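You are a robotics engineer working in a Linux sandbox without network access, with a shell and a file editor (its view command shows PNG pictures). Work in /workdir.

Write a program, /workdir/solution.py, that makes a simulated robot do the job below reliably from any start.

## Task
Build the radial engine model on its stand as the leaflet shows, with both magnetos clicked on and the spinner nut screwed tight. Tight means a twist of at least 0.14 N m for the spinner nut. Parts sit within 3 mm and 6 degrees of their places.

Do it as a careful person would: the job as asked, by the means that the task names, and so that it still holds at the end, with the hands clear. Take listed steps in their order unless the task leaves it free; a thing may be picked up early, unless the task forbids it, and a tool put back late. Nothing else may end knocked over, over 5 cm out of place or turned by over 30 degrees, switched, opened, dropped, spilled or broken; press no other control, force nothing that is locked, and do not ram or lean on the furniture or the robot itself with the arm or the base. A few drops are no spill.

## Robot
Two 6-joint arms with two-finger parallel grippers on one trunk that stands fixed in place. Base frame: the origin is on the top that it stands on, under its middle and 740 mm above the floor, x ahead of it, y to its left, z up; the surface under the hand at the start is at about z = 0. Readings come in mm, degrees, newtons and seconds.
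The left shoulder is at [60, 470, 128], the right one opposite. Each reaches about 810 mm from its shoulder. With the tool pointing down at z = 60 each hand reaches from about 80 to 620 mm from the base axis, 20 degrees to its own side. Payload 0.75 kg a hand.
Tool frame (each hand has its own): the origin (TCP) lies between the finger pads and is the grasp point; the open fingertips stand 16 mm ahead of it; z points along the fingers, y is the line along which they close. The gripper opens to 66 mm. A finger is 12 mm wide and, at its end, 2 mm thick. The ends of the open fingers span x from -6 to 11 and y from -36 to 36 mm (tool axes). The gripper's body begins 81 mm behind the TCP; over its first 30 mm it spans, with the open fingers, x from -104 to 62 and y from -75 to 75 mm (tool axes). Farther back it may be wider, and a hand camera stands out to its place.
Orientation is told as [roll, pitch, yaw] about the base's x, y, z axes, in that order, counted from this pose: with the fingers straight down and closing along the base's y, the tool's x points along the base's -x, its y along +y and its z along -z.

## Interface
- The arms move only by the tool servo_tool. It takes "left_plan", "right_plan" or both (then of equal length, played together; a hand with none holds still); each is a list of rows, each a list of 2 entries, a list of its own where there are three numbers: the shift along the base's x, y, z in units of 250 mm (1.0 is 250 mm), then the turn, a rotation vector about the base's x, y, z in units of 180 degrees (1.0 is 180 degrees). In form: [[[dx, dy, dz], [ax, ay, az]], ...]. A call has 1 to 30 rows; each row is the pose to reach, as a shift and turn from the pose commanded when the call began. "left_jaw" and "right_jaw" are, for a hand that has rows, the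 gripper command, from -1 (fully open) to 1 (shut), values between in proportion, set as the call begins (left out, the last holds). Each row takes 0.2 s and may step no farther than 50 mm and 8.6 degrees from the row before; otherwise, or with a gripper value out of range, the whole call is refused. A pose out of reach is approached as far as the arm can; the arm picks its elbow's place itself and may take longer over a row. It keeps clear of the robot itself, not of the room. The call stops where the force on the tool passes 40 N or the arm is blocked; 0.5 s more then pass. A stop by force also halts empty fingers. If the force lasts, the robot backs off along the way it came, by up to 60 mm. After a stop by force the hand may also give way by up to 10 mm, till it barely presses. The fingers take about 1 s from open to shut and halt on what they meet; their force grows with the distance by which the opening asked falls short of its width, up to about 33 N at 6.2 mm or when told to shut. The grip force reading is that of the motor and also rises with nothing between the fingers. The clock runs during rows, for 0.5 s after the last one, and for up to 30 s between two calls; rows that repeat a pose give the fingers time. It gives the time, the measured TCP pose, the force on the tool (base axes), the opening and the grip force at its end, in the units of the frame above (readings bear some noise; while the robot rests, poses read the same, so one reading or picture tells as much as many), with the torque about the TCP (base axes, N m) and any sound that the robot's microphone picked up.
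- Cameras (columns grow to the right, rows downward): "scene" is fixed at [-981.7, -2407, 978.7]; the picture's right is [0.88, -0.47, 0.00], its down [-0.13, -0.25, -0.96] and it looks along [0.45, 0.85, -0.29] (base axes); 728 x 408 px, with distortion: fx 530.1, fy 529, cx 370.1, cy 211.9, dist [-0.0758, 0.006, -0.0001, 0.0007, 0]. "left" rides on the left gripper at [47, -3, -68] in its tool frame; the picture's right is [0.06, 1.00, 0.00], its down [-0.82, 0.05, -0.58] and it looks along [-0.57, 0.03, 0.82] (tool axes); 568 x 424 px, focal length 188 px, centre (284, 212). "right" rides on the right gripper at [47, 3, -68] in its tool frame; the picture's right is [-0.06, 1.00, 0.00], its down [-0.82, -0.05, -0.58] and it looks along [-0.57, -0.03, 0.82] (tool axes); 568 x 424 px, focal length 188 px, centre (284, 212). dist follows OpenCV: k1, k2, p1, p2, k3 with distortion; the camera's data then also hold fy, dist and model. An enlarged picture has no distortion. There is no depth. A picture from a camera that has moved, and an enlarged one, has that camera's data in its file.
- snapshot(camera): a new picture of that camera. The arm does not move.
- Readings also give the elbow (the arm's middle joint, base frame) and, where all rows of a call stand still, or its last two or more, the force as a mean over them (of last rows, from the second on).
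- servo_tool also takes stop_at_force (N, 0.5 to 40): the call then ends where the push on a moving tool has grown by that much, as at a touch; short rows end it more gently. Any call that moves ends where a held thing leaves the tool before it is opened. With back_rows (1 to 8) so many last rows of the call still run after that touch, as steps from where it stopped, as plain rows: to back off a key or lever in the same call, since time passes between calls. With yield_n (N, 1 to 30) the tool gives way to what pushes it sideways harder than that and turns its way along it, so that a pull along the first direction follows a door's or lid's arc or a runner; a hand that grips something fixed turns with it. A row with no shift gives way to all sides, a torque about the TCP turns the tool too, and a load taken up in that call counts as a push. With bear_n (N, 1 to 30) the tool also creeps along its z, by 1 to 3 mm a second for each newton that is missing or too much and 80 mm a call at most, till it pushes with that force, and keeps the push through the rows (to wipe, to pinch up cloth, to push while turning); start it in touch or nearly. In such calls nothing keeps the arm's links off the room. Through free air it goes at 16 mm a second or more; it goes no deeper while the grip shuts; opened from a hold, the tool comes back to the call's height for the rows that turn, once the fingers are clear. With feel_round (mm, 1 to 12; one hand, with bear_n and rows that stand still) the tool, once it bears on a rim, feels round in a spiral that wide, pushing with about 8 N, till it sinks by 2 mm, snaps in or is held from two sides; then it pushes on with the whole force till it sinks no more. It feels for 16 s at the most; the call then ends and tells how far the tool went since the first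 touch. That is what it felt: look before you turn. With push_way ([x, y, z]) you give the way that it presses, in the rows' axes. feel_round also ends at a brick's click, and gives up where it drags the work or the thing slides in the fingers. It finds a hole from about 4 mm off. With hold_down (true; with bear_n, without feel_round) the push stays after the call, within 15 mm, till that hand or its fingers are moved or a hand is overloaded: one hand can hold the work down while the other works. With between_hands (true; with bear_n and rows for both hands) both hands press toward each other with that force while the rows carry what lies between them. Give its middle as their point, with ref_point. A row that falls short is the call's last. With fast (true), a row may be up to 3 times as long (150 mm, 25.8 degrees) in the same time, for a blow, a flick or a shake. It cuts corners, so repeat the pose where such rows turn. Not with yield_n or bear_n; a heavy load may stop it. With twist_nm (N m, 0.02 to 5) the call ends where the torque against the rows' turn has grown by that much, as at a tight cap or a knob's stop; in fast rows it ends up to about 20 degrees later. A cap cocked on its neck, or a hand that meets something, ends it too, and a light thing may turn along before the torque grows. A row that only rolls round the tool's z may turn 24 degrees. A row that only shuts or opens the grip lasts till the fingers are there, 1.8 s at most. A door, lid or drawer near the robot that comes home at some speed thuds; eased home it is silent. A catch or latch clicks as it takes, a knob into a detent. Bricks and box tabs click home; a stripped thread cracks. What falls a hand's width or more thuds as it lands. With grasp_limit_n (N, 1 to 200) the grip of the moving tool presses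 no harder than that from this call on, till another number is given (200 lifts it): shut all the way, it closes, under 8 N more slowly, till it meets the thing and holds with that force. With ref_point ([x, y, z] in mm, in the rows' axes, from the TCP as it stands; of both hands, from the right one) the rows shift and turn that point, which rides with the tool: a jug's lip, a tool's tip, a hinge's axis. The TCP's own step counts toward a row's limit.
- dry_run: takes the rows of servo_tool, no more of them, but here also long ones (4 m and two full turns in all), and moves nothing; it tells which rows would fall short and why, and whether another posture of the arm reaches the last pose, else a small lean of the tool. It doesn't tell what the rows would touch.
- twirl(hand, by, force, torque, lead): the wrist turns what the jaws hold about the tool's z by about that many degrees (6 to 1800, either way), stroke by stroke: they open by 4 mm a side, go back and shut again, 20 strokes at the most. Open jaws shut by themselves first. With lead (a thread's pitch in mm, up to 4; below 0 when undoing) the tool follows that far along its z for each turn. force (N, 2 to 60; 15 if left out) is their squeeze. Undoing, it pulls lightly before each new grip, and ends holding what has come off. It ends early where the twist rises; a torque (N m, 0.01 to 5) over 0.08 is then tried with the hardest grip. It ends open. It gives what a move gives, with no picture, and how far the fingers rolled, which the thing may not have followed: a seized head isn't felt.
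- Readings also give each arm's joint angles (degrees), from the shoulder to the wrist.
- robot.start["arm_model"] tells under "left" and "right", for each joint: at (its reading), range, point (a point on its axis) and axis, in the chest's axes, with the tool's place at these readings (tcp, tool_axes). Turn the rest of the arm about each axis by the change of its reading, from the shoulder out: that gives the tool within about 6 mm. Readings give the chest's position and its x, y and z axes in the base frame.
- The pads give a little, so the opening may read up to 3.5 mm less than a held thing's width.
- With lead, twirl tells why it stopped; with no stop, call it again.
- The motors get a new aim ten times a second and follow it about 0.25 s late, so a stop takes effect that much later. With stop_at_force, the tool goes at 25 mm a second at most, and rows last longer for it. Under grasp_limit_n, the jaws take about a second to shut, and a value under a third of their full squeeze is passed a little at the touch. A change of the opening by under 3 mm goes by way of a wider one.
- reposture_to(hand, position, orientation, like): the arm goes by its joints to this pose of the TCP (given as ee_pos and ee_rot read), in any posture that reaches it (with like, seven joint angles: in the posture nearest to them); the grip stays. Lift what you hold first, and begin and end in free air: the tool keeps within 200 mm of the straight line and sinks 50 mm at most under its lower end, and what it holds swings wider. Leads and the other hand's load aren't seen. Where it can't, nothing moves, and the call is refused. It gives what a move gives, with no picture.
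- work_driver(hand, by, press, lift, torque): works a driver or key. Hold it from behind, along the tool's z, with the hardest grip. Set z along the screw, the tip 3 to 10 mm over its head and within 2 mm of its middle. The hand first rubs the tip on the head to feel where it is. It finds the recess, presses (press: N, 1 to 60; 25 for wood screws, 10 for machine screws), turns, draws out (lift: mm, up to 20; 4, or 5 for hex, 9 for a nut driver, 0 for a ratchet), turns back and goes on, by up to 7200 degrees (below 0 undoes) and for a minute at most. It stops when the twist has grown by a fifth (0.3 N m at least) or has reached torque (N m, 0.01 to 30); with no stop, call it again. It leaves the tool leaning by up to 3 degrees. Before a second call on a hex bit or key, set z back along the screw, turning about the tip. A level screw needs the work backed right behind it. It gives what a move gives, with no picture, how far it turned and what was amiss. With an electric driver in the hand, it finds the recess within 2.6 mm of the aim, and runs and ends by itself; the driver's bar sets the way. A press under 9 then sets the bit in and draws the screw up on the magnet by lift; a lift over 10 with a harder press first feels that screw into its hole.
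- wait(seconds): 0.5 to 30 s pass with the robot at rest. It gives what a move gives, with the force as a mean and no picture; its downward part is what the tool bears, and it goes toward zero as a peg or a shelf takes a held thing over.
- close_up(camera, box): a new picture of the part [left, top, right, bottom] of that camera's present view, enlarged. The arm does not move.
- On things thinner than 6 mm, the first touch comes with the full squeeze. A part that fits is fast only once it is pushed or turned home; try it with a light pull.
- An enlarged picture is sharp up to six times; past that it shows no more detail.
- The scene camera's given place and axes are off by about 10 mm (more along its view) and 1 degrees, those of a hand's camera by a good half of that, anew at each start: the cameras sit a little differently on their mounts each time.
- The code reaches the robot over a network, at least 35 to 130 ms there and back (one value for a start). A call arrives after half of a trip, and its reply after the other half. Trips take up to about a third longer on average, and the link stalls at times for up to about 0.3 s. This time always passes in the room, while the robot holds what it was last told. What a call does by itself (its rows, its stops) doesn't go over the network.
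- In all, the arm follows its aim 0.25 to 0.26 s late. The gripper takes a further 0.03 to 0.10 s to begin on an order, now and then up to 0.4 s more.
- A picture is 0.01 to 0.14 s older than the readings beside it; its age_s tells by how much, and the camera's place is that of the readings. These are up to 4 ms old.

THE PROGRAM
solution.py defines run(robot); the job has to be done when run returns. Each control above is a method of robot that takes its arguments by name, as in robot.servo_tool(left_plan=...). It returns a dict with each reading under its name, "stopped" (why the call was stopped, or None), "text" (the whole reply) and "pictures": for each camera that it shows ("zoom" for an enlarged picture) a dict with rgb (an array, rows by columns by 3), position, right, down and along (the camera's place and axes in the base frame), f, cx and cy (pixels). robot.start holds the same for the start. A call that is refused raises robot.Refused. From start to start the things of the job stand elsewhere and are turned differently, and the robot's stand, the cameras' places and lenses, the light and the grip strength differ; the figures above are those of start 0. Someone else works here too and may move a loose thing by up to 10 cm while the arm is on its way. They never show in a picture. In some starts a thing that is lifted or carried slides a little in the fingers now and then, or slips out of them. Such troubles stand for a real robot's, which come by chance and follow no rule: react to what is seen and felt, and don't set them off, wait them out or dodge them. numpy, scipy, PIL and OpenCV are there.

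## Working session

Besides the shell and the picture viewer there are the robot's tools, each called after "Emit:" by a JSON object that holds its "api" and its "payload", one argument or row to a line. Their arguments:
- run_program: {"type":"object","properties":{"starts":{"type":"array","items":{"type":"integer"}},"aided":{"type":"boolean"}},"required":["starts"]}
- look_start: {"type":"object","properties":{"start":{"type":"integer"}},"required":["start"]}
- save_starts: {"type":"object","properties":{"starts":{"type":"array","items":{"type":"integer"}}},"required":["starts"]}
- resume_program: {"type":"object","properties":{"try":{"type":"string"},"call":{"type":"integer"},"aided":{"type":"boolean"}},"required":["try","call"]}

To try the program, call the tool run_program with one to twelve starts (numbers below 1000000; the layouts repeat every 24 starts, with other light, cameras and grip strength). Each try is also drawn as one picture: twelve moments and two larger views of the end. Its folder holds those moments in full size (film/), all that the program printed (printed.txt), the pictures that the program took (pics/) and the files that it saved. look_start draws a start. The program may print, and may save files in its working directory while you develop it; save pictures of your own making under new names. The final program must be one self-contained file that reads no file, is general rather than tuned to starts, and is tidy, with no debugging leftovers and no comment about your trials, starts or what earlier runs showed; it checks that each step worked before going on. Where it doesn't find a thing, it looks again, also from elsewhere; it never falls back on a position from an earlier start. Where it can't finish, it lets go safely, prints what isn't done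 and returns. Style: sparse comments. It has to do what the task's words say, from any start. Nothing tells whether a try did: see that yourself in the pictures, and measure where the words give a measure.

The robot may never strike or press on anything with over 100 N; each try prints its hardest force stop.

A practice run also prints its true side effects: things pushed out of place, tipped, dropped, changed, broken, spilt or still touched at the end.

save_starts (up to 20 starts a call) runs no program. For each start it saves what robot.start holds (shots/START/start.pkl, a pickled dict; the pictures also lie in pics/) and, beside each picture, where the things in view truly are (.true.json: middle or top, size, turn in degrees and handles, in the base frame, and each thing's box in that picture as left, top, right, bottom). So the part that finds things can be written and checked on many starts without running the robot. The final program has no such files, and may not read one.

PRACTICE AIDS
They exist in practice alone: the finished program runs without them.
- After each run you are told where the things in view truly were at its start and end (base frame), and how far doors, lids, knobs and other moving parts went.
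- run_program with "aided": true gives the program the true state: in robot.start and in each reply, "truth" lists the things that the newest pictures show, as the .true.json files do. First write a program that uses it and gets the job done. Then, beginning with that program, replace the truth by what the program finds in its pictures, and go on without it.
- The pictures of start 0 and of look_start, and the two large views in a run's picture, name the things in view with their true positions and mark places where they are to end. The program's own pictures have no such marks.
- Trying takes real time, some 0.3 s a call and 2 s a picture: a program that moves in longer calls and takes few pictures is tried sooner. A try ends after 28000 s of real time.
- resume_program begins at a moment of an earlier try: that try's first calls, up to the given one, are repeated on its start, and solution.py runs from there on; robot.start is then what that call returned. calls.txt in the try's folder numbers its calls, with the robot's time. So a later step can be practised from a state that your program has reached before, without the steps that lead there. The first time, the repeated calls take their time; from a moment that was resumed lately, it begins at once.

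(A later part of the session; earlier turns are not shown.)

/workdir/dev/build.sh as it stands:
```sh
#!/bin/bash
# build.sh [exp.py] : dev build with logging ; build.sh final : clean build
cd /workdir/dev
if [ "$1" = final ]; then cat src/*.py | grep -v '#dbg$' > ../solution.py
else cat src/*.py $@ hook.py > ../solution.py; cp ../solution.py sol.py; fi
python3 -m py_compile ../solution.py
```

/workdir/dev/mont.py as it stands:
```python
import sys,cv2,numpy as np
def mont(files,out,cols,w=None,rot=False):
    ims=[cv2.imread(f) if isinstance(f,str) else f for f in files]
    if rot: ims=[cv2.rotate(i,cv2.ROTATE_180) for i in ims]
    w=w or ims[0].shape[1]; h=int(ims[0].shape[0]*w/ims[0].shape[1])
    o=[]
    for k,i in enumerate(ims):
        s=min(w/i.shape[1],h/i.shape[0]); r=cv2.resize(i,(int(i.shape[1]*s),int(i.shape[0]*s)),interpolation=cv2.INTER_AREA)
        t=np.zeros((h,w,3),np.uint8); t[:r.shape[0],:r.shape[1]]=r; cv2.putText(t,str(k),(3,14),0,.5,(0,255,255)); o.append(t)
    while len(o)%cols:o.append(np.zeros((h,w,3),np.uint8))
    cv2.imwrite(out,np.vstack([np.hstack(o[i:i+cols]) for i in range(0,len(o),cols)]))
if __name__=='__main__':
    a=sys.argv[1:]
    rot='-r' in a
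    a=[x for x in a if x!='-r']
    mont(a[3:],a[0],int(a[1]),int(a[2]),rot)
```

```bash
cd /workdir/dev; cat src/70_survey* src/65_calib* src/35_find*; cat p1.py res.py
```

```text
# ---------------------------------------------------------------- keeping track of things

SURVEY = (("left", 170, 70), ("left", 150, 290), ("left", 400, 250), ("left", 480, 470), ("left", 230, 470),
          ("right", 540, -240), ("right", 400, -60), ("right", 170, -60), ("right", 140, -230), ("right", 330, -290))
PLAIN_TO_FAINT = EXHAUST, CYLINDER, CRANKCASE, IGNITION, PROPELLER, MAGNETO, SPACER, GEAR, SPINNER
LIKELY, CLEAR = 0.24, 0.4


def nearer_arm(bench, point):
    return min(bench.arms, key=lambda arm: norm(arm.shoulder[:2] - point[:2]))


def take_stock(bench, kind, views):
    """Adds the parts of a kind that the views show and that are still missing; doubtful ones get a closer look."""
    missing = len(kind.seats) - sum(thing.kind is kind for thing in bench.things)
    found = find(kind, views, bench.scenery(), missing) if missing else []
    note(kind.name, [(round(float(s), 2), p[:2, 3].round()) for s, p in found[:missing + 1]])  #dbg
    rival = found[missing][0] if len(found) > missing else 0
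    sure = []
    for score, pose in found[:missing + 2]:
        if score > max(CLEAR, rival + 0.12):
            sure.append((1 + score, pose))
        elif score > LIKELY and sum(s > 0.55 for s, _ in sure) < missing:
            arm = bench.use(nearer_arm(bench, pose[:3, 3]))
            closer = [view for swing in (-25, 25) for view in bench.scan(arm, pose[:3, 3], 110, swing)]
            again = [(s, p) for s, p in find(kind, closer, bench.scenery(), 1) if norm((p - pose)[:2, 3]) < 20]
            note("  closer", [(round(float(s), 2), p[:2, 3].round()) for s, p in again])  #dbg
            sure += [(s, p) for s, p in again[:1] if s > CLEAR]
    bench.things += [Thing(kind, pose) for _, pose in sorted(sure, key=lambda guess: -guess[0])[:missing]]


def survey(bench, swing=0):
    views = [view for name, *point in SURVEY for view in bench.scan(bench.use(getattr(bench, name)), point, 240, swing)]
    if bench.leaflet is None:
        bench.leaflet = find_leaflet(views)
        bench.wall = find_wall([view for view in views if view.arm is bench.left], bench.wall)
    for kind in PLAIN_TO_FAINT:
        take_stock(bench, kind, views)


def search(bench, kind):
    """Looks for a missing part: first where it was lost, then all over the table."""
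    while bench.lost_at and not bench.loose(kind):
        point = bench.lost_at.pop()
        arm = bench.use(nearer_arm(bench, point))
        take_stock(bench, kind, [view for swing in (-35, 35) for view in bench.scan(arm, point, 190, swing)])
    for swing in (45, -45):
        if not bench.loose(kind):
            survey(bench, swing)


def see_lying(bench, arm, thing):
    """Where a part lies exactly, or None if it is not there."""
    kind, scenery = thing.kind, bench.scenery([thing])
    view = arm.look(widened(kind.shape, thing.pose, 10))
    scale = view.focal / norm(view.eye - thing.pose[:3, 3])
    pose = slide(view, kind.shape, thing.pose, 8 * scale, scenery)[1]
    sight = pose[:3, 3] - view.eye
    pose = flat(*(view.eye - sight * view.eye[2] / sight[2])[:2], yaw_of(pose))
    fit = fit_lying([view], kind, pose, scenery, (5, 3, 2, 1.5))
    score = evidence(view, kind, fit.pose, scenery)[0]
    note("  lying", kind.name, score, fit.quality, untwist(fit.pose), untwist(inv(thing.pose) @ fit.pose))  #dbg
    show(view, kind.shape, fit.pose)  #dbg
    return fit.pose if score > 0.3 else None


def check_held(bench, arm):
    if arm.held and arm.gap < arm.grip.width - 5:
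        thing, arm.held = arm.held, None
        thing.pose = arm.pose() @ arm.hold
        bench.lose(thing)
        raise Trouble(f"the {thing.kind.name} is not in the fingers")


def see_held(bench, arm):
    """Measures how the part sits in the fingers."""
    check_held(bench, arm)
    kind, others = arm.held.kind, [(bench.model(), bench.stand)]
    view = arm.look(widened(kind.shape, arm.pose() @ arm.hold, 8))
    about = view.tool @ shift(*PAD)
    fit = Fit([view], kind.shape, view.tool @ arm.hold, (3, 0.6, 3, 2, 6, 2), (8, 5, 3, 2, 1.5), others, about)
    score = evidence(view, kind, fit.pose, others)[0]
    note("  held", kind.name, arm.gap, score, fit.count, untwist(inv(about) @ fit.pose @ inv(view.tool @ arm.hold) @ about))  #dbg
    show(view, kind.shape, fit.pose, others)  #dbg
    arm.hold, arm.held.pose = inv(view.tool) @ fit.pose, fit.pose


def see_stand(bench, arm):
    """The stand's pose as this hand sees it from where it is."""
    model = bench.model()
    view = arm.look(moved(bench.stand, model.corners))
    others = [(arm.held.kind.shape, view.tool @ arm.hold)] if arm.held else []
    fit = Fit([view], model, bench.stand, (2, 2, 0.6, 0.1, 0.1, 1.5), (4, 2.5, 1.5, 1), others)
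    if view.match(model, fit.pose, others)[0] < 0.3:
        view = arm.look_wide()
        fit = Fit([view], model, relocate(view, model, bench.stand, 120, others), LYING, (5, 3, 2, 1.5, 1), others)
    note("  stand", view.match(model, fit.pose, others), fit.quality, untwist(inv(bench.stand) @ fit.pose))  #dbg
    show(view, model, fit.pose, others)  #dbg
    if view.match(model, fit.pose, others)[0] < 0.25:
        raise Trouble("the stand is not to be seen")
    bench.move_stand(flat(*fit.pose[:2, 3], yaw_of(fit.pose)))
    return fit.pose


def see_seated(bench, arm, thing):
    """How a part that was let go sits on the stand."""
    kind, model = thing.kind, bench.model()
    view = arm.look(np.vstack([moved(bench.stand, model.corners), moved(thing.pose, kind.shape.corners)]))
    stand = Fit([view], model, bench.stand, (2, 2, 0.6, 0.1, 0.1, 1.5), (4, 2.5, 1.5, 1), [(kind.shape, thing.pose)]).pose
    seated = stand @ inv(bench.stand) @ thing.pose
    fit = Fit([view], kind.shape, seated, (1, 1, 1, 1, 1, 3), (4, 2.5, 1.5, 1), [(model, stand)])
    note("  seated", kind.name, evidence(view, kind, fit.pose, [(model, stand)]), untwist(inv(seated) @ fit.pose))  #dbg
    show(view, kind.shape, fit.pose, [(model, stand)])  #dbg


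def widened(shape, pose, by):
    return (moved(pose, shape.corners)[:, None] + by * np.vstack([np.eye(3), -np.eye(3)])).reshape(-1, 3)

# ---------------------------------------------------------------- calibration

ERROR_SLACK = np.array([1.5, 1, 1, 3, 3, 3, 1e-3, 0.15, 0.15, 0.3, 0.3, 1e-3,
                        4, 4, 4, 0.7, 0.7, 0.7, 4, 4, 4, 0.5, 0.5, 1e-3])
FREE = (30, 30, 30, 6, 6, 6)
STAND_SIGHTS = (  # arm, swing round the stand, lean, roll
    ("left", 0, 20, 0), ("left", -45, 10, 0), ("left", 0, 0, 100), ("left", 0, -20, 0), ("left", 45, 10, 0),
    ("left", 0, 0, -100), ("right", 0, 32, 0), ("right", -35, 20, 0), ("right", 0, 35, 60), ("right", 0, 5, 0),
    ("right", 35, 20, 0), ("right", 0, 35, -60), ("left", 0, 0, 0))


def spot_stand(view):
    """The likeliest place of the stand by its colours: blue within black within brown, on a light bench."""
    step = 4
    grid = np.stack([*np.mgrid[-60:620:step, -340:480:step], np.full((170, 205), 32)], -1)
    seen = view.shows(grid.reshape(-1, 3)).reshape(grid.shape[:2]).astype(np.float32)
    logs = np.log(sample(view.tones, view.pixels(grid)) + 8)
    distance = step * np.hypot(*np.mgrid[-32:33, -32:33])

    def band(values, inner, outer):
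        kernel = ((distance >= inner) & (distance < outer)).astype(np.float32)
        kernel /= kernel.sum()
        share = cv2.filter2D(seen, -1, kernel)
        return np.where(share > 0.45, cv2.filter2D(values * seen, -1, kernel) / (share + 1e-6), np.nan)

    blue, light = logs[..., 2] - logs[..., 0], logs.mean(2)
    score = np.minimum.reduce([band(blue, 0, 36) - band(blue, 48, 66), band(blue, 48, 66) - band(blue, 72, 88),
                               (band(light, 104, 126) - band(light, 48, 88)) / 2])
    score = np.nan_to_num(score, nan=-1)
    best = np.unravel_index(score.argmax(), score.shape)
    return flat(*grid[best][:2])


def fit_stand(view, pose, reach, any_yaw=False, others=()):
    """The stand as an arm that is not yet calibrated sees it."""
    pose = slide(view, STAND, pose, reach, others, (0.9, 0.95, 1, 1.05, 1.1), 3)[1]
    if any_yaw:
        fits = [Fit([view], STAND, pose @ turn(z=yaw), FREE, (6, 4, 2.5, 1.5), others) for yaw in range(0, 40, 8)]
        pose = max(fits, key=lambda fit: fit.quality).pose
    return Fit([view], STAND, pose, FREE, (6, 4, 3, 2, 1.5, 1), others)


class Calibration:
    """Joint offsets, flex, camera mounts and footing of the arms, from sights of the stand."""

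    def __init__(self, arms, stand):
        self.arms, self.stand = arms, stand
        self.sights = []

    def add(self, view, fit):
        floor = np.diag(np.square([0.15] * 3 + [0.05] * 3))
        weight = np.linalg.cholesky(inv(inv(fit.stiffness + 1e-4 * np.eye(6)) + floor)).T
        self.sights.append((view, view.back @ fit.pose, weight))

    def misfits(self):
        for view, seen, weight in self.sights:
            view.place()
            found = view.pose @ seen
            yield weight @ np.r_[found[:3, 3] - self.stand[:3, 3], untwist(found @ inv(self.stand))[3:]]

    def solve(self):
        def residuals(v):
            self.stand = flat(*v[:3])
            for arm, errors in zip(self.arms, v[3:].reshape(2, -1)):
                arm.errors = errors * ERROR_SLACK
            return np.concatenate([v[3:], *(m / (1 + m @ m / 30) ** 0.25 for m in self.misfits())])

        guess = np.concatenate([self.stand[:2, 3], [yaw_of(self.stand)], *(a.errors / ERROR_SLACK for a in self.arms)])
        residuals(least_squares(residuals, guess, method="lm", max_nfev=8 * len(guess)).x)


def first_sight(bench):
    left = bench.use(bench.left)
    for heading, out in ((-58, 400), (-75, 330), (-45, 330), (-65, 470)):
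        bench.travel(left, shift(*(left.shoulder + out * radial(heading))[:2], 260) @ pointing(heading, 4), WIDEST)
        stand = spot_stand(left.look_wide())
        view = left.look(moved(stand, STAND.corners * 1.15))
        fit = fit_stand(view, stand, 40, any_yaw=True)
        note("spot", stand[:2, 3], fit.quality, fit.count)  #dbg
        if fit.quality > 0.58 and fit.count > 330:
            return view, fit
    raise Trouble("the stand was not found")


def calibrate(bench):
    """Finds the stand, and from views all round it what each arm's readings are off by."""
    view, fit = first_sight(bench)
    bench.stand = flat(*fit.pose[:2, 3], yaw_of(fit.pose))
    calibration = Calibration(bench.arms, bench.stand)
    calibration.add(view, fit)
    for name, swing, lean, roll in STAND_SIGHTS:
        arm = bench.use(getattr(bench, name))
        middle = moved(bench.stand, 45 * UP)
        facing = pointing(arm.heading(middle) + swing, lean) @ turn(z=roll)
        poses = (shift(*(middle - moved(facing @ arm.mount(), far * UP))) @ facing for far in range(230, 520, 15))
        pose = bench.first_clear(arm, (pose for pose in poses if pose[2, 3] > 175))
        if pose is not None:
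            bench.travel(arm, pose, WIDEST)
            view = arm.look(moved(bench.stand, STAND.corners * 1.15))
            fit = fit_stand(view, bench.stand, 50)
            if fit.quality < 0.58:
                raise Trouble("the stand is not where it was seen")
            calibration.add(view, fit)
            calibration.solve()
            bench.stand = calibration.stand
    note("misfits", np.array([norm(m) for m in calibration.misfits()]), abs(bench.right.errors / ERROR_SLACK).max())  #dbg
    if max(norm(misfit) for misfit in calibration.misfits()) > 9:
        raise Trouble("the views of the stand disagree")
    views = [view for view, _, _ in calibration.sights]
    bench.stand = best_turn(views, STAND_MARKS, STAND, bench.stand, range(0, 360, 40))
    note("stand", untwist(bench.stand))  #dbg


# ---------------------------------------------------------------- finding

LYING = (8, 8, 1, 0.2, 0.2, 8)
SETTLED = (1.2, 1.2, 0.7, 0.2, 0.2, 1)
TABLE = np.mgrid[20:700:2.5, -480:700:2.5, 0:1].reshape(3, -1).T


def open_places(view, scenery):
    """The points of the table that a view shows steeply enough."""
    places = TABLE[unit(view.eye - TABLE)[:, 2] > 0.58]
    return places[view.shows(places + 12 * UP, scenery, 12)]


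def guesses(view, kind, places):
    """Poses at which colours and edges in one view suggest this kind of part, with their scores."""
    found = []
    for yaw in np.arange(0, kind.period, 330 / kind.shape.size) if kind.period and not kind.marks else (0,):
        left, misses = places, np.zeros(len(places))
        for k, (colour, spot) in enumerate(kind.spots):
            if len(left):
                misses += 1 - view.painted(colour, left + moved(turn(z=yaw), spot))
                keep = misses < 0.8 + 0.28 * (k + 1)
                left, misses = left[keep], misses[keep]
        cells = left // 70 @ [100, 1, 0]
        for cell in np.unique(cells):
            here = left[cells == cell]
            points, _, normals = view.outline(kind.shape, flat(*here.mean(0)[:2], yaw))
            if len(points) > 20:
                every = len(points) // 70 + 1
                pixels = view.pixels(here[:, None] + moved(turn(z=yaw), points[::every]))
                scores = edge_match(view.slopes(1.6), pixels, normals[::every])
                scores *= 1 - misses[cells == cell] / len(kind.spots)
                found.append((scores.max(), flat(*here[scores.argmax(), :2], yaw)))
    return found


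def best_turn(views, marks, body, pose, yaws, others=()):
    """The pose, turned about its axis so that its marks lie best on edges."""
    poses, scores = [pose @ turn(z=yaw) for yaw in yaws], np.zeros(len(yaws))
    for view, (k, turned) in itertools.product(views, enumerate(poses)):
        points, pixels, normals = view.outline(marks, turned, others)
        shown = ~body.hides(points, moved(inv(turned), view.eye))
        if shown.any():
            scores[k] += shown.sum() * edge_match(view.slopes(0.8), pixels[None, shown], normals[shown])[0]
    return poses[scores.argmax()]


def fit_lying(views, kind, pose, others, widths):
    fit = Fit(views, kind.shape, pose, LYING, widths, others)
    if kind.marks:
        pose = best_turn(views, kind.marks, kind.shape, fit.pose, range(-90, 90, 3), others)
        fit = Fit(views, kind.shape, flat(*pose[:2, 3], yaw_of(pose)), LYING, widths, others)
    return fit


def evidence(view, kind, pose, others):
    """How clearly a view shows the part at this pose, and how much of it is in sight."""
    match, count = view.match(kind.shape, pose, others)
    spots = moved(pose, [spot for _, spot in kind.spots])
    seen = view.shows(spots, others)
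    paint = [view.painted((*colour[:2], (-9, 9)), spot[None])[0] for (colour, _), spot in zip(kind.spots, spots)]
    return match * np.sqrt((paint @ seen + 0.5) / (seen.sum() + 0.5)), count


def overlap(kind, pose, shape, other):
    return shape.distance(moved(inv(other) @ pose, kind.balls[:, :3]), kind.balls[:, 3], 0) < -3.5


def find(kind, views, scenery, number):
    """The likeliest poses of parts of one kind on the table, best first, each with its evidence."""
    found = sorted((guess for view in views for guess in guesses(view, kind, open_places(view, scenery))),
                   key=lambda guess: -guess[0])
    tried, judged = [], []
    for _, pose in found:
        if len(tried) > 6 + 3 * number:
            break
        if any(norm(pose[:2, 3] - p[:2, 3]) < 9 and abs(wrap(yaw_of(pose) - yaw_of(p))) < 25 for p in tried):
            continue
        tried.append(pose)
        middle = moved(pose, kind.shape.middle)
        near = [view for view in views if view.shows(moved(pose, kind.balls[:, :3]), scenery).mean() > 0.6]
        near = sorted(near, key=lambda view: norm(view.eye - middle))[:3]
        if near:
            pose = fit_lying(near, kind, pose, scenery, (3, 2, 1.5)).pose
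            scores, counts = np.transpose([evidence(view, kind, Fit([view], kind.shape, pose, SETTLED, (1.5, 1),
                                                                    scenery).pose, scenery) for view in near])
            weights = counts / norm([view.eye - middle for view in near], axis=1) ** 3 + 1e-12
            judged.append((np.average(scores, weights=weights), flat(*pose[:2, 3], yaw_of(pose))))
    kept = []
    for score, pose in sorted(judged, key=lambda guess: -guess[0]):
        if not any(overlap(kind, pose, *other) for other in scenery + [(kind.shape, p) for _, p in kept]):
            kept.append((score, pose))
    return kept


def relocate(view, shape, pose, reach, others):
    """Where a thing shows best if it has been slid over the table by up to reach."""
    steps, found = np.mgrid[-20:20:2.5, -20:20:2.5, 0:1].reshape(3, -1).T, [(-1, pose)]
    for x, y in itertools.product(range(20 - reach, reach, 40), repeat=2):
        there = shift(x, y) @ pose
        points, _, normals = view.outline(shape, there, others)
        if len(points) > 80:
            every = len(points) // 300 + 1
            pixels = view.pixels(steps[:, None] + moved(there, points[::every]))
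            scores = edge_match(view.slopes(2.5), pixels, normals[::every]) * len(points) / (len(points) + 80)
            found.append((scores.max(), shift(*steps[scores.argmax()]) @ there))
    return max(found, key=lambda guess: guess[0])[1]


def find_leaflet(views):
    places = np.mgrid[430:660:4, -160:360:4, 0:1].reshape(3, -1).T
    scores = np.zeros(len(places))
    for view, band in itertools.product(views, range(-2, 5)):
        here = places[:, 1] // 80 == band
        points, _, normals = view.outline(LEAFLET, shift(*places[here].mean(0)))
        if len(points):
            scores[here] += len(points) * edge_match(view.slopes(1.6), view.pixels(places[here, None] + points), normals)
    fit = Fit(views, LEAFLET, shift(*places[scores.argmax()]), LYING, (8, 5, 3, 2))
    note("leaflet", untwist(fit.pose), fit.quality)  #dbg
    return flat(*fit.pose[:2, 3], yaw_of(fit.pose))


def find_wall(views, nearest):
    """Where the table ends on the left: the first long edge beyond the arm's foot."""
    edge = Shape()
    edge.line((180, 0, 0), (660, 0, 0), 40)
    ys = np.arange(nearest - 10, nearest + 250, 2)
    matches, counts = np.moveaxis([[view.match(edge, shift(y=y)) for view in views] for y in ys], 2, 0)
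    scores = (matches * counts).sum(1) / (counts.sum(1) + 10)
    note("wall", scores.max(), ys[scores > 0.75 * scores.max()])  #dbg
    return ys[np.argmax(scores > 0.75 * scores.max())]
# planner on all layouts with true poses
from off import *
import time
r=Run('012');b0=bench_at(r,136);sol.note=lambda *a:None
N={'exhaust':EXHAUST,'cylinder':CYLINDER,'crankcase':CRANKCASE,'ignition':IGNITION,'magneto':MAGNETO,'gear':GEAR,'spacer':SPACER,'propeller':PROPELLER,'spinner':SPINNER}
move=float(sys.argv[1]);g=np.random.default_rng(int(move))
for s in eval(sys.argv[2]):
    b=bench_at(r,136);b.things=[];rr=types.SimpleNamespace(dir='start%d'%s)
    for n,p in truth(rr):
        if 'stand' in n:b.stand=p
        for k,v in N.items():
            if k in n:b.things.append(Thing(v,p))
    pr=b.loose(PROPELLER)
    b.leaflet=flat(pr[0].pose[0,3]+32,b.stand[1,3]);b.wall=max(590,b.stand[1,3]+560)
    for k in range(200):
        st=shift(*move*radial(g.uniform(0,360)))@b.stand
        if clearance(np.array([[*st[:2,3],8,90]]),[(x,inv(p)) for x,p in b.scenery() if x is not STAND],5)>0: b.stand=st;break
    out=[];t0=time.time();tm=0
    for kind in KINDS:
        o=''
        while b.free_seats(kind) and b.loose(kind):
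            src=b.loose(kind);t1=time.time();P=Planner(b,kind,src[0] if len(src)==1 else None)
            try:p=P.onward(P.ways,src)
            except Trouble: o+=' FAIL';src[0].seat=P.seats[0].seat;src[0].pose=P.seats[0].pose;continue
            tm=max(tm,time.time()-t1);p.source.pose,p.source.seat=p.target.pose,p.target.seat
            if p.cost>4.5 or p.target.seat is None:o+=' %s%.0f%s'%(p.arm.name[0],p.cost,'>'*(p.target.seat is None))
        if o:out.append(kind.name.split()[-1][:4]+o)
    print(s,b.stand[:2,3].round(),'%.0f/%.0fs'%(time.time()-t0,tm),'; '.join(out),flush=True)
# res.py run call : append resume state to solution.py
import sys,glob,pickle
d=sorted(glob.glob('/workdir/runs/'+sys.argv[1]+'*'))[0];log,v,ex=pickle.load(open(d+'/log.pkl','rb'));c=int(sys.argv[2])
now=[l[2] for l in log[:c+1] if 'left_ee_pos' in l[2]][-1]
open('/workdir/solution.py','a').write('RESUME=_pk.loads(%r)\n'%pickle.dumps(({**log[0][2],**now,'pictures':log[0][2]['pictures']},ex['check'][c])))
print('resume call',int(open(d+'/calls.txt').read().split('\n')[-2].split()[0])-(len(log)-1)+c)
```

```bash
cd /workdir/dev; cat src/10* src/20* src/30*; cat off.py sh.py
```

```text
"""Builds the radial engine model on its stand, in the leaflet's order.

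Lengths are in mm and angles in degrees; a pose is a 4 x 4 matrix in the base frame.
"""
import collections
import functools
import itertools

import cv2
import numpy as np
from numpy.linalg import inv, norm
from scipy.optimize import least_squares
from scipy.sparse.csgraph import dijkstra
from scipy.spatial import ConvexHull
from scipy.spatial.transform import Rotation

EYE = np.eye(4)
UP = np.array([0.0, 0.0, 1.0])


class Trouble(Exception):
    """A step did not work out."""


# ---------------------------------------------------------------- geometry

def shift(x=0.0, y=0.0, z=0.0):
    pose = np.eye(4)
    pose[:3, 3] = x, y, z
    return pose


def turn(x=0.0, y=0.0, z=0.0):
    pose = np.eye(4)
    pose[:3, :3] = cv2.Rodrigues(np.radians([x, y, z]))[0]
    return pose


def twist(v):
    return shift(*v[:3]) @ turn(*v[3:])


def untwist(pose):
    return np.r_[pose[:3, 3], Rotation.from_matrix(pose[:3, :3]).as_rotvec(degrees=True)]


def flat(x, y, yaw=0.0, z=0.0):
    return shift(x, y, z) @ turn(z=yaw)


def moved(pose, points):
    return np.asarray(points, float) @ pose[:3, :3].T + pose[:3, 3]


def yaw_of(pose):
    return np.degrees(np.arctan2(pose[1, 0], pose[0, 0]))


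def tilt_of(pose):
    return np.degrees(np.arccos(np.clip(pose[2, 2], -1, 1)))


def wrap(angle, period=360.0):
    return (angle + period / 2) % period - period / 2


def unit(v):
    return v / np.maximum(norm(v, axis=-1, keepdims=True), 1e-9)


def radial(degrees):
    a = np.radians(degrees)
    return np.stack([np.cos(a), np.sin(a), 0 * a], -1)


def around(n):
    return (np.arange(n) + 0.5) * 360 / n


def pointing(yaw, lean=0.0):
    """Tool orientation: fingers down, camera looking along yaw, tips leaning that way."""
    return turn(z=yaw) @ turn(y=180 - lean)


# ---------------------------------------------------------------- shapes

class Shape:
    """The visible edges of a rigid thing, and convex solids that fill it."""

    def __init__(self):
        self.points, self.tangents = np.zeros((0, 3)), np.zeros((0, 3))
        self.flanks, self.tubes, self.solids = [], [], []
        self.corners = np.zeros((0, 3))

    def curve(self, points, tangents, at=EYE):
        self.points = np.vstack([self.points, moved(at, points)])
        self.tangents = np.vstack([self.tangents, tangents @ at[:3, :3].T])

    def circle(self, r, z, n, at=EYE):
        self.curve(r * radial(around(n)) + z * UP, radial(around(n) + 90), at)

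    def line(self, a, b, n, at=EYE):
        self.curve(np.linspace(a, b, n + 2)[1:-1], np.tile(unit(np.subtract(b, a)), (n, 1)), at)

    def solid(self, corners, at=EYE):
        corners = moved(at, corners)
        middle = (corners.min(0) + corners.max(0)) / 2
        planes = np.unique(ConvexHull(corners).equations.round(5), axis=0)
        self.solids.append((planes, middle, norm(corners - middle, axis=1).max()))
        self.enclose(corners)

    def enclose(self, corners):
        self.corners = np.vstack([self.corners, corners])
        self.middle = (self.corners.min(0) + self.corners.max(0)) / 2
        self.size = norm(self.corners - self.middle, axis=1).max()

    def box(self, xs, ys, zs, edges=(0, 0, 0), at=EYE):
        """A block; edges gives the number of samples along its edges in x, y and z."""
        corners = list(itertools.product(xs, ys, zs))
        for a, b in itertools.combinations(corners, 2):
            differ = np.flatnonzero(np.not_equal(a, b))
            if len(differ) == 1 and edges[differ[0]]:
                self.line(a, b, edges[differ[0]], at)
        self.solid(corners, at)

    def lathe(self, profile, rims=(), flanks=(), at=EYE):
        """A turned body; rims and flanks give the number of edge samples along its profile."""
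        for (r, z), n in zip(profile, rims):
            if n:
                self.circle(r, z, n, at)
        for a, b, n in zip(profile, profile[1:], flanks):
            if n:
                self.flanks.append((a, b, (np.arange(n)[:, None] + 0.5) / n, at, inv(at)))
        self.solid(np.vstack([r * radial(around(24)) + z * UP for r, z in profile]), at)

    def torus(self, radius, r, n):
        self.tubes.append((radius * radial(around(n)) + r * UP, radial(around(n) + 90), r))
        section = np.array([(radius + r * c, 0, r + r * s) for c, s, _ in radial(around(8))])
        for angle in around(18):
            self.solid(np.vstack([section, moved(turn(z=20), section)]), turn(z=angle))

    def add(self, shape, at=EYE):
        self.curve(shape.points, shape.tangents, at)
        self.flanks += [(a, b, steps, at @ place, inv(at @ place)) for a, b, steps, place, _ in shape.flanks]
        self.tubes += [(moved(at, core), along @ at[:3, :3].T, r) for core, along, r in shape.tubes]
        self.solids += [(planes @ inv(at), moved(at, middle), size) for planes, middle, size in shape.solids]
        self.enclose(moved(at, shape.corners))

    def outline(self, eye):
        """Edge points and their tangents as seen from eye, hidden ones included."""
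        points, tangents = [self.points], [self.tangents]
        for (r0, z0), (r1, z1), steps, at, back in self.flanks:
            x, y, z = moved(back, eye)
            cosine = (r0 + (r1 - r0) * (z - z0) / (z1 - z0)) / (np.hypot(x, y) + 1e-9)
            for sign in (-1, 1):
                angle = np.arctan2(y, x) + sign * np.arccos(np.clip(cosine, -1, 1))
                out = radial(np.degrees(angle)) * (abs(cosine) < 1)
                a, b = moved(at, [r0 * out + z0 * UP, r1 * out + z1 * UP])
                points.append(a + steps * (b - a))
                tangents.append(np.tile(unit(b - a), (len(steps), 1)))
        for core, along, r in self.tubes:
            sight = eye - core
            sight -= along * (sight * along).sum(1, keepdims=True)
            sine = np.minimum(r / norm(sight, axis=1, keepdims=True), 1)
            side = np.sqrt(1 - sine ** 2) * np.cross(unit(sight), along)
            for sign in (-1, 1):
                points.append(core + r * (sine * unit(sight) + sign * side))
                tangents.append(along)
        return np.vstack(points), np.vstack(tangents)

    def hides(self, points, eye, margin=-0.15):
        hidden = np.zeros(len(points), bool)
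        rays = unit(points - eye)
        for planes, middle, size in self.solids:
            to = middle - eye
            near = ~hidden & (to @ to - (rays @ to) ** 2 < (size + 2) ** 2)
            if near.any():
                a = points[near] @ planes[:, :3].T + planes[:, 3] - margin
                b = planes[:, :3] @ eye + planes[:, 3] - margin
                cut = a / (a - b + 1e-12)
                crossed = np.where(a > 0, cut, 0).max(1) < np.where(b > 0, cut, 1).min(1)
                hidden[near] = crossed & ~((a > 0) & (b > 0)).any(1)
        return hidden

    def distance(self, centres, radii, most):
        """Roughly how near the balls come, capped at most; negative inside."""
        near = norm(centres - self.middle, axis=1) - radii < self.size + most
        centres, radii = centres[near], radii[near]
        for planes, middle, size in self.solids if len(radii) else ():
            near = ((centres - middle) ** 2).sum(1) < (size + radii + max(most, 0)) ** 2
            if near.any():
                most = min(most, ((centres[near] @ planes[:, :3].T + planes[:, 3]).max(1) - radii[near]).min())
        return most

# ---------------------------------------------------------------- seeing

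class View:
    """A hand camera's picture with its pose and the fingers that stand in it."""

    def __init__(self, picture, arm, joints):
        self.rgb = picture["rgb"]  #dbg
        self.tones = cv2.GaussianBlur(np.asarray(picture["rgb"], np.float32), (0, 0), 0.8)
        self.size = np.array(self.tones.shape[1::-1])
        self.ground = cv2.medianBlur(self.tones[::8, ::8].mean(2).astype(np.uint8), 17)
        self.known_slopes = {}
        self.focal = picture["f"]
        self.centre = np.array([picture["cx"], picture["cy"]]) - 0.5
        self.arm, self.joints = arm, joints
        self.fingers = finger_shape(arm.gap)
        self.place()

    def place(self):
        self.tool = self.arm.true_pose(self.joints)
        self.pose = self.tool @ self.arm.mount()
        self.back = inv(self.pose)
        self.eye = self.pose[:3, 3]

    def pixels(self, points):
        local = moved(self.back, points)
        return self.focal * local[..., :2] / np.maximum(local[..., 2:], 1e-3) + self.centre

    def rays(self, pixels):
        across = (np.asarray(pixels, float) - self.centre) / self.focal
        return np.concatenate([across, np.ones_like(across[..., :1])], -1) @ self.pose[:3, :3].T

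    def shows(self, points, others=(), border=3):
        pixels = self.pixels(points)
        seen = ((pixels > border) & (pixels < self.size - 1 - border)).all(1)
        for shape, pose in [(self.fingers, self.tool), *others]:
            back = inv(pose)
            seen[seen] = ~shape.hides(moved(back, points[seen]), moved(back, self.eye), 0.4)
        return seen

    def outline(self, shape, pose, others=()):
        """The visible edge points of a thing, their pixels and their normals in the picture."""
        eye = moved(inv(pose), self.eye)
        points, tangents = shape.outline(eye)
        if others is None:
            pixels = self.pixels(moved(pose, points))
            seen = ((pixels > 3) & (pixels < self.size - 4)).all(1)
        else:
            seen = self.shows(moved(pose, points), others)
            seen[seen] = ~shape.hides(points[seen], eye)
        self.seen = seen  #dbg
        points, tangents = points[seen], tangents[seen]
        pixels = self.pixels(moved(pose, points))
        along = unit(self.pixels(moved(pose, points + 0.05 * tangents)) - pixels)
        return points, pixels, along[:, ::-1] * [1, -1]

    def edges_near(self, pixels, normals, reach):
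        """The five likeliest edges across each point: their places along the normal, and strengths."""
        steps = np.arange(-int(reach) - 3, int(reach) + 4)
        across = pixels[:, None] + steps[:, None] * normals[:, None]
        along = (normals[:, ::-1] * [-1, 1])[:, None]
        profile = sum(sample(self.tones, across + k * along) for k in range(-2, 3)) / 5
        slope = norm(profile[:, 2:] - profile[:, :-2], axis=2) / 2
        a, b, c = slope[:, :-2], slope[:, 1:-1], slope[:, 2:]
        peaks = np.where((b >= a) & (b > c), 8 * b / np.sqrt(profile[:, 2:-2].mean(2) + 4), 0)
        places = steps[2:-2] + np.clip(0.5 * (a - c) / np.minimum(a - 2 * b + c, -1e-6), -0.5, 0.5)
        best = np.argsort(-peaks * np.exp(-0.5 * (places / reach) ** 2), 1)[:, :5]
        peaks, places = np.take_along_axis(peaks, best, 1), np.take_along_axis(places, best, 1)
        strengths = peaks ** 2 / (peaks ** 2 + 16) * np.sqrt(peaks / 10)
        return places + (pixels * normals).sum(1, keepdims=True), strengths

    def slopes(self, blur):
        """Products of the picture's gradients (xx, xy, yy), summed over the colours."""
        if blur not in self.known_slopes:
            tones = np.sqrt(cv2.GaussianBlur(self.tones, (0, 0), blur) + 4) * np.float32(2 * np.hypot(blur, 1.2))
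            gx, gy = cv2.Sobel(tones, -1, 1, 0), cv2.Sobel(tones, -1, 0, 1)
            self.known_slopes[blur] = np.dstack([(gx * gx).sum(2), (gx * gy).sum(2), (gy * gy).sum(2)])
        return self.known_slopes[blur]

    def match(self, shape, pose, others=()):
        """How well a thing's outline lies on edges, and on how many points."""
        _, pixels, normals = self.outline(shape, pose, others)
        return (edge_match(self.slopes(0.8), pixels[None], normals)[0] if len(pixels) else 0.0), len(pixels)

    def painted(self, colour, points):
        """How well the picture shows this colour at the points, from 0 to 1."""
        pixels = self.pixels(points)[:, None]
        red, green, blue = np.log(sample(self.tones, pixels)[:, 0] + 8).T
        ground = np.log(sample(self.ground, pixels / 8)[:, 0] + 8.0)
        hues = np.c_[red - blue, (red + blue) / 2 - green, (red + green + blue) / 3 - ground]
        low, high = np.transpose(colour)
        return np.exp(-0.5 * (((hues - np.clip(hues, low, high)) / [0.06, 0.02, 0.12]) ** 2).sum(1))


def sample(image, pixels):
    pixels = np.ascontiguousarray(np.clip(pixels, -9, 9999), np.float32)
    return np.concatenate([cv2.remap(image, pixels[k:k + 30000], None, cv2.INTER_LINEAR,
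                                     borderMode=cv2.BORDER_REPLICATE) for k in range(0, len(pixels), 30000)])


def edge_match(slopes, pixels, normals):
    """How well edges in the picture run along each row of outline pixels, from -1 to 1."""
    xx, xy, yy = np.moveaxis(sample(slopes, pixels), -1, 0)
    nx, ny = normals.astype(np.float32).T
    agreement = ((xx - yy) * (nx * nx - ny * ny) + 4 * xy * nx * ny) / (xx + yy + 1e-3)
    agreement = np.maximum(agreement, 0) ** 3 - 0.2
    return (1.25 * agreement * (xx + yy) / (xx + yy + 25)).mean(-1)


class Fit:
    """Draws a thing's outline onto the edges in the views.

    slack is how far the pose may plausibly be off, as shifts and turns in the axes of about.
    widths are the distances in pixels over which an edge attracts, from coarse to fine.
    """

    def __init__(self, views, shape, pose, slack, widths, others=(), about=None, expected=None):
        expected = pose if expected is None else expected
        about = shift(*expected[:3, 3]) if about is None else about
        prior = np.diag(1 / np.square(np.array(slack, float)))
        back = inv(about)
        for width in widths:
            found = []
            for view in views:
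                points, pixels, normals = view.outline(shape, pose, others)
                if len(points):
                    found.append((view, points, normals, *view.edges_near(pixels, normals, 2.5 * width + 1)))
            for _ in range(5):
                stiffness, pull, weights = np.zeros((6, 6)), np.zeros(6), [np.zeros(1)]
                for view, points, normals, places, strengths in found:
                    world = moved(pose, points)
                    gaps = places - (view.pixels(world) * normals).sum(1, keepdims=True)
                    votes = strengths * np.exp(-0.5 * (gaps / width) ** 2)
                    total = votes.sum(1)
                    local = moved(view.back, world)
                    depth = -(normals * local[:, :2]).sum(1) / local[:, 2]
                    rate = view.focal / local[:, 2:] * np.c_[normals, depth] @ (view.back @ about)[:3, :3]
                    rates = np.c_[rate, np.radians(np.cross(moved(back, world), rate))]
                    weights.append(total / (total + 0.3))
                    weighted = rates.T * weights[-1] / width ** 2
                    stiffness += weighted @ rates
                    pull += weighted @ ((votes * gaps).sum(1) / (total + 1e-9))
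                pull += prior @ untwist(back @ expected @ inv(pose) @ about)
                pose = about @ twist(np.linalg.solve(stiffness + prior, pull)) @ back @ pose
        weights = np.concatenate(weights)
        self.pose, self.stiffness = pose, stiffness
        self.count = len(weights) - 1
        self.quality = weights.sum() / max(self.count, 12)


def slide(view, shape, pose, reach, others=(), scales=(1.0,), blur=2.5):
    """Slides an outline over the picture by up to reach pixels; gives the best match and its pose."""
    points, pixels, normals = view.outline(shape, pose, others)
    if len(points) < 8:
        return -1.0, pose
    every = len(points) // 200 + 1
    middle = moved(pose, points).mean(0)
    anchor = view.pixels(middle)
    steps = np.mgrid[-reach:reach + 1:blur, -reach:reach + 1:blur].reshape(2, -1).T
    slopes = view.slopes(blur)
    scores = np.array([edge_match(slopes, anchor + scale * (pixels[::every] - anchor) + steps[:, None],
                                  normals[::every]) for scale in scales])
    i, k = np.unravel_index(scores.argmax(), scores.shape)
    there = view.eye + view.rays(anchor + steps[k]) * moved(view.back, middle)[2] / scales[i]
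    return scores[i, k], shift(*(there - middle)) @ pose

import pickle,glob,sys,types
import sol
from sol import *
from mont import mont
class Run:
    def __init__(s,d):
        if not d.startswith('/'): d=sorted(glob.glob('/workdir/runs/'+d+'*'))[0]
        s.dir=d;s.log,s.views,s.extra=pickle.load(open(d+'/log.pkl','rb'))
        st=dict(s.log[0][2])
        if 'arm_model' not in st: st=s.extra['start']
        for k in('left','right'): st['pictures'][k]['rgb']=np.zeros((424,568,3))
        s.link=Link(types.SimpleNamespace(start=st));s.arms={k:Arm(s.link,k) for k in('left','right')}
    def view(s,i,errors=None):
        v=s.views[i];a=s.arms[v['arm']];a.errors=v['errors'] if errors is None else errors[v['arm']];a.errors=np.r_[a.errors,np.zeros(24-len(a.errors))];a.given_mount=v['mount']
        s.link.now={v['arm']+'_finger_gap':v['gap']}
        w=View(dict(v['pic'],rgb=cv2.imdecode(v['png'],1)),a,v['joints']);w.id=i;w.gap=v['gap'];return w
def draw(v,items=(),k=1,crop=None):
    im=cv2.resize(v.rgb[...,::-1].astype(np.uint8),None,fx=k,fy=k,interpolation=cv2.INTER_CUBIC)
    for it in items:
        P,u,n=v.outline(it[0],it[1],[x for x in items if x is not it])
        if not len(P):continue
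        c,st=v.edges_near(u,n,3);w=(st*np.exp(-.5*(c-(u*n).sum(1,keepdims=True))**2)).sum(1)
        for p,ww in zip((u+.5)*k-.5,w): cv2.circle(im,tuple(int(x) for x in p*16),int(9*k+3),(0,255,0) if ww>.3 else (0,0,255),-1,cv2.LINE_AA,4)
    return cv2.rotate(im,cv2.ROTATE_180)
import json,re
def truth(r):
    s=int(re.search(r'start(\d+)',r.dir)[1])%24;T={}
    for f in glob.glob(f'/workdir/shots/{s}/pics/*.true.json'):
        for t in json.load(open(f))['things']: T[(t['name'],tuple(t['centre']))]=t
    return [(t['name'],flat(*t['centre'][:2],t['yaw'])) for t in T.values()]
def bench_at(r,call,check=None):
    """a Bench with the readings of that call and the last checkpoint before it"""
    st=dict(r.log[0][2])
    b=Bench(types.SimpleNamespace(start=st))
    b.link.now=[l[2] for l in r.log[:call+1] if 'left_ee_pos' in l[2]][-1]
    load_state(b,r.extra['check'][check or max(c for c in r.extra['check'] if c<=call)]);return b
# sh.py run cols v1 v2 ... : montage of overlays (vN) or raw (rN)
from off import *
r=Run(sys.argv[1]);ims=[]
for a in sys.argv[3:]:
    v=r.views[int(a.lstrip('r'))]
    im=cv2.imdecode(v['shown'][-1][1],1) if 'shown' in v and a[0]!='r' else cv2.rotate(cv2.imdecode(v['png'],1)[...,::-1],cv2.ROTATE_180)
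    im=cv2.resize(im,(568,424),interpolation=cv2.INTER_AREA);cv2.putText(im,a,(5,20),0,.7,(0,255,255),2);ims.append(im)
c=int(sys.argv[2]);ims+=[ims[0]*0]*(-len(ims)%c)
cv2.imwrite('/tmp/m.png',np.vstack([np.hstack(ims[i:i+c]) for i in range(0,len(ims),c)]))
```

```bash
cd /workdir/dev; cat src/25*; ./build.sh; nproc
```

```text
def finger_shape(gap):
    shape = Shape()
    corners = np.array([(9.3, 0.2, 16), (-0.8, -0.1, 15), (-27, 7, -56), (19.5, 27.5, -41), (22, 5.5, -44),
                        (23, 29, -52), (22, 29, -80), (22, 7, -80), (-25, 29, -58), (-25, 7, -80)])
    for sign in (-1, 1):
        shape.solid((corners + [0, gap / 2, 0]) * [1, sign, 1])
    return shape


def stand_shape():
    shape = Shape()
    shape.lathe([(90, 0), (90, 18.2), (87.2, 21.6)], (70, 70, 70), (2,))
    shape.lathe([(71.3, 21.6), (71.3, 25.5), (69.2, 27.5)], (60, 0, 60))
    shape.lathe([(42, 35.9), (42, 40.4)], (45, 45), (1,))
    shape.lathe([(17.5, 40.4), (17.5, 51)], (0, 30))
    shape.lathe([(3.85, 51), (3.85, 136.5), (3, 137.7)], (0, 0, 10), (20,))
    for sign in (-1, 1):
        shape.lathe([(2, 51), (2, 55)], (6,), (2,), shift(11.5 * sign))
    top = [(22.8, 0, 50.9), (41.35, 6.66, 50.9), (41.35, -6.66, 50.9)]
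    foot = np.array([(19, 0, 40.4), (40.6, 7.9, 40.4), (40.6, -7.9, 40.4)])
    for k in range(9):
        shape.lathe([(2.33, 40.4), (2.33, 47)], (), (2,), turn(z=90 + 40 * k) @ shift(31))
        wedge = turn(z=110 + 40 * k)
        for i in range(3):
            shape.line(top[i], top[i - 1], 4, wedge)
            shape.line(foot[i], foot[i] + 7 * UP, 2, wedge)
        shape.solid(np.vstack([top, foot, foot + 7 * UP]), wedge)
    return shape


def stand_marks():
    """What tells the stand's front: the two key pins and the plaque."""
    shape = Shape()
    for sign in (-1, 1):
        shape.lathe([(2, 51), (2, 55)], (10,), (3,), shift(11.5 * sign))
        end = 90.8 * radial(-90 + 22 * sign)
        shape.line(end + 3.5 * UP, end + 15.5 * UP, 6)
    angles = np.linspace(-110, -70, 8)
    for z in (3.5, 15.5):
        shape.curve(90.8 * radial(angles) + z * UP, radial(angles + 90))
    return shape


def leaflet_shape():
    shape = Shape()
    board = shift(z=2) @ turn(y=29.8)
    corners = [(0, -211.4, 0), (0, 211.4, 0), (0, 211.4, 301.6), (0, -211.4, 301.6)]
    for i in range(4):
        shape.line(corners[i], corners[i - 1], 25, board)
    shape.solid(np.vstack([moved(board, corners), list(itertools.product((0, 195), (-211.4, 211.4), (0,)))]))
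    return shape


def exhaust_shape():
    shape = Shape()
    shape.torus(77.9, 5.8, 70)
    return shape


def cylinder_shape():
    shape = Shape()
    shape.box((-37, -15.3), (-5.87, 5.87), (6.8, 16.5), (10, 8, 3))
    shape.circle(2.68, 16.5, 16, shift(-28.2))
    shape.lathe([(12.3, -14.24), (12.3, 9.3)], (30,), (8,), shift(z=11.7) @ turn(y=90))
    shape.box((9.3, 27.84), (-13.24, 13.24), (0, 24.1), (5, 6, 5))
    for ys in ((3.2, 11.87), (-11.87, -3.2)):
        shape.box((27.84, 36), ys, (6.9, 24.5), (2, 2, 3))
    shape.box((4, 32), (-7, 7), (24, 26))
    return shape


def crankcase_marks():
    shape = Shape()
    for sign in (-1, 1):
        shape.lathe([(2.47, 15.9), (2.47, 21), (1, 22.3)], (12,), (5,), shift(28.95 * sign))
    for angle in around(6):
        shape.circle(1.35, 16.8, 7, shift(*36.45 * radial(angle)))
    return shape


def crankcase_shape():
    shape = crankcase_marks()
    shape.lathe([(41.9, 0), (41.9, 12.3), (38.9, 15.9)], (50, 50, 50), (2,))
    shape.lathe([(16.95, 15.9), (16.95, 29.8)], (24, 36), (3,))
    shape.circle(4.24, 29.8, 14)
    return shape


def ignition_marks():
    shape = Shape()
    for ys in ((44.56, 57.24), (-57.24, -44.56)):
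        shape.box((-6.44, 6.44), ys, (0, 19.1), (4, 4, 4))
    return shape


def ignition_shape():
    shape = ignition_marks()
    shape.torus(46.7, 3.44, 50)
    return shape


def magneto_shape():
    shape = Shape()
    shape.lathe([(8, 0), (8, 16.5), (5.5, 20.8)], (30, 0, 20), (8, 2))
    return shape


def gear_shape():
    shape = Shape()
    shape.lathe([(18.5, 0), (18.5, 7), (17.03, 15), (11.42, 21.7)], (36, 0, 0, 30), (3, 3, 3))
    shape.circle(4.24, 21.7, 16)
    return shape


def spacer_shape():
    shape = Shape()
    shape.lathe([(8.95, 0), (8.95, 11.9)], (30, 30), (5,))
    for z in (0, 11.9):
        shape.circle(4.26, z, 18)
    return shape


def propeller_shape():
    shape = Shape()
    shape.lathe([(13.9, 0), (13.9, 13.9)], (30, 36), (3,))
    shape.circle(4.1, 13.9, 16)
    edge = np.array([(15, 7.45, 1.0), (35, 9.76, 3.9), (60, 11.6, 3.3), (83, 9.5, 1.85), (95, 2.95, 0.64)])
    for blade in (shift(z=7), flat(0, 0, 180, 7)):
        for side in (edge, edge * [1, -1, -1]):
            for a, b in zip(side, side[1:]):
                shape.line(a, b, 5, blade)
        shape.solid(np.vstack([edge, edge * [1, -1, -1]]), blade)
    return shape


def spinner_shape():
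    shape = Shape()
    shape.lathe([(13.5, 0), (13.55, 10), (12.64, 16), (9.68, 22), (5.2, 27), (2, 28.15)], (36,), (4, 3, 3, 3, 2))
    return shape


STAND, STAND_MARKS, LEAFLET = stand_shape(), stand_marks(), leaflet_shape()

2
```

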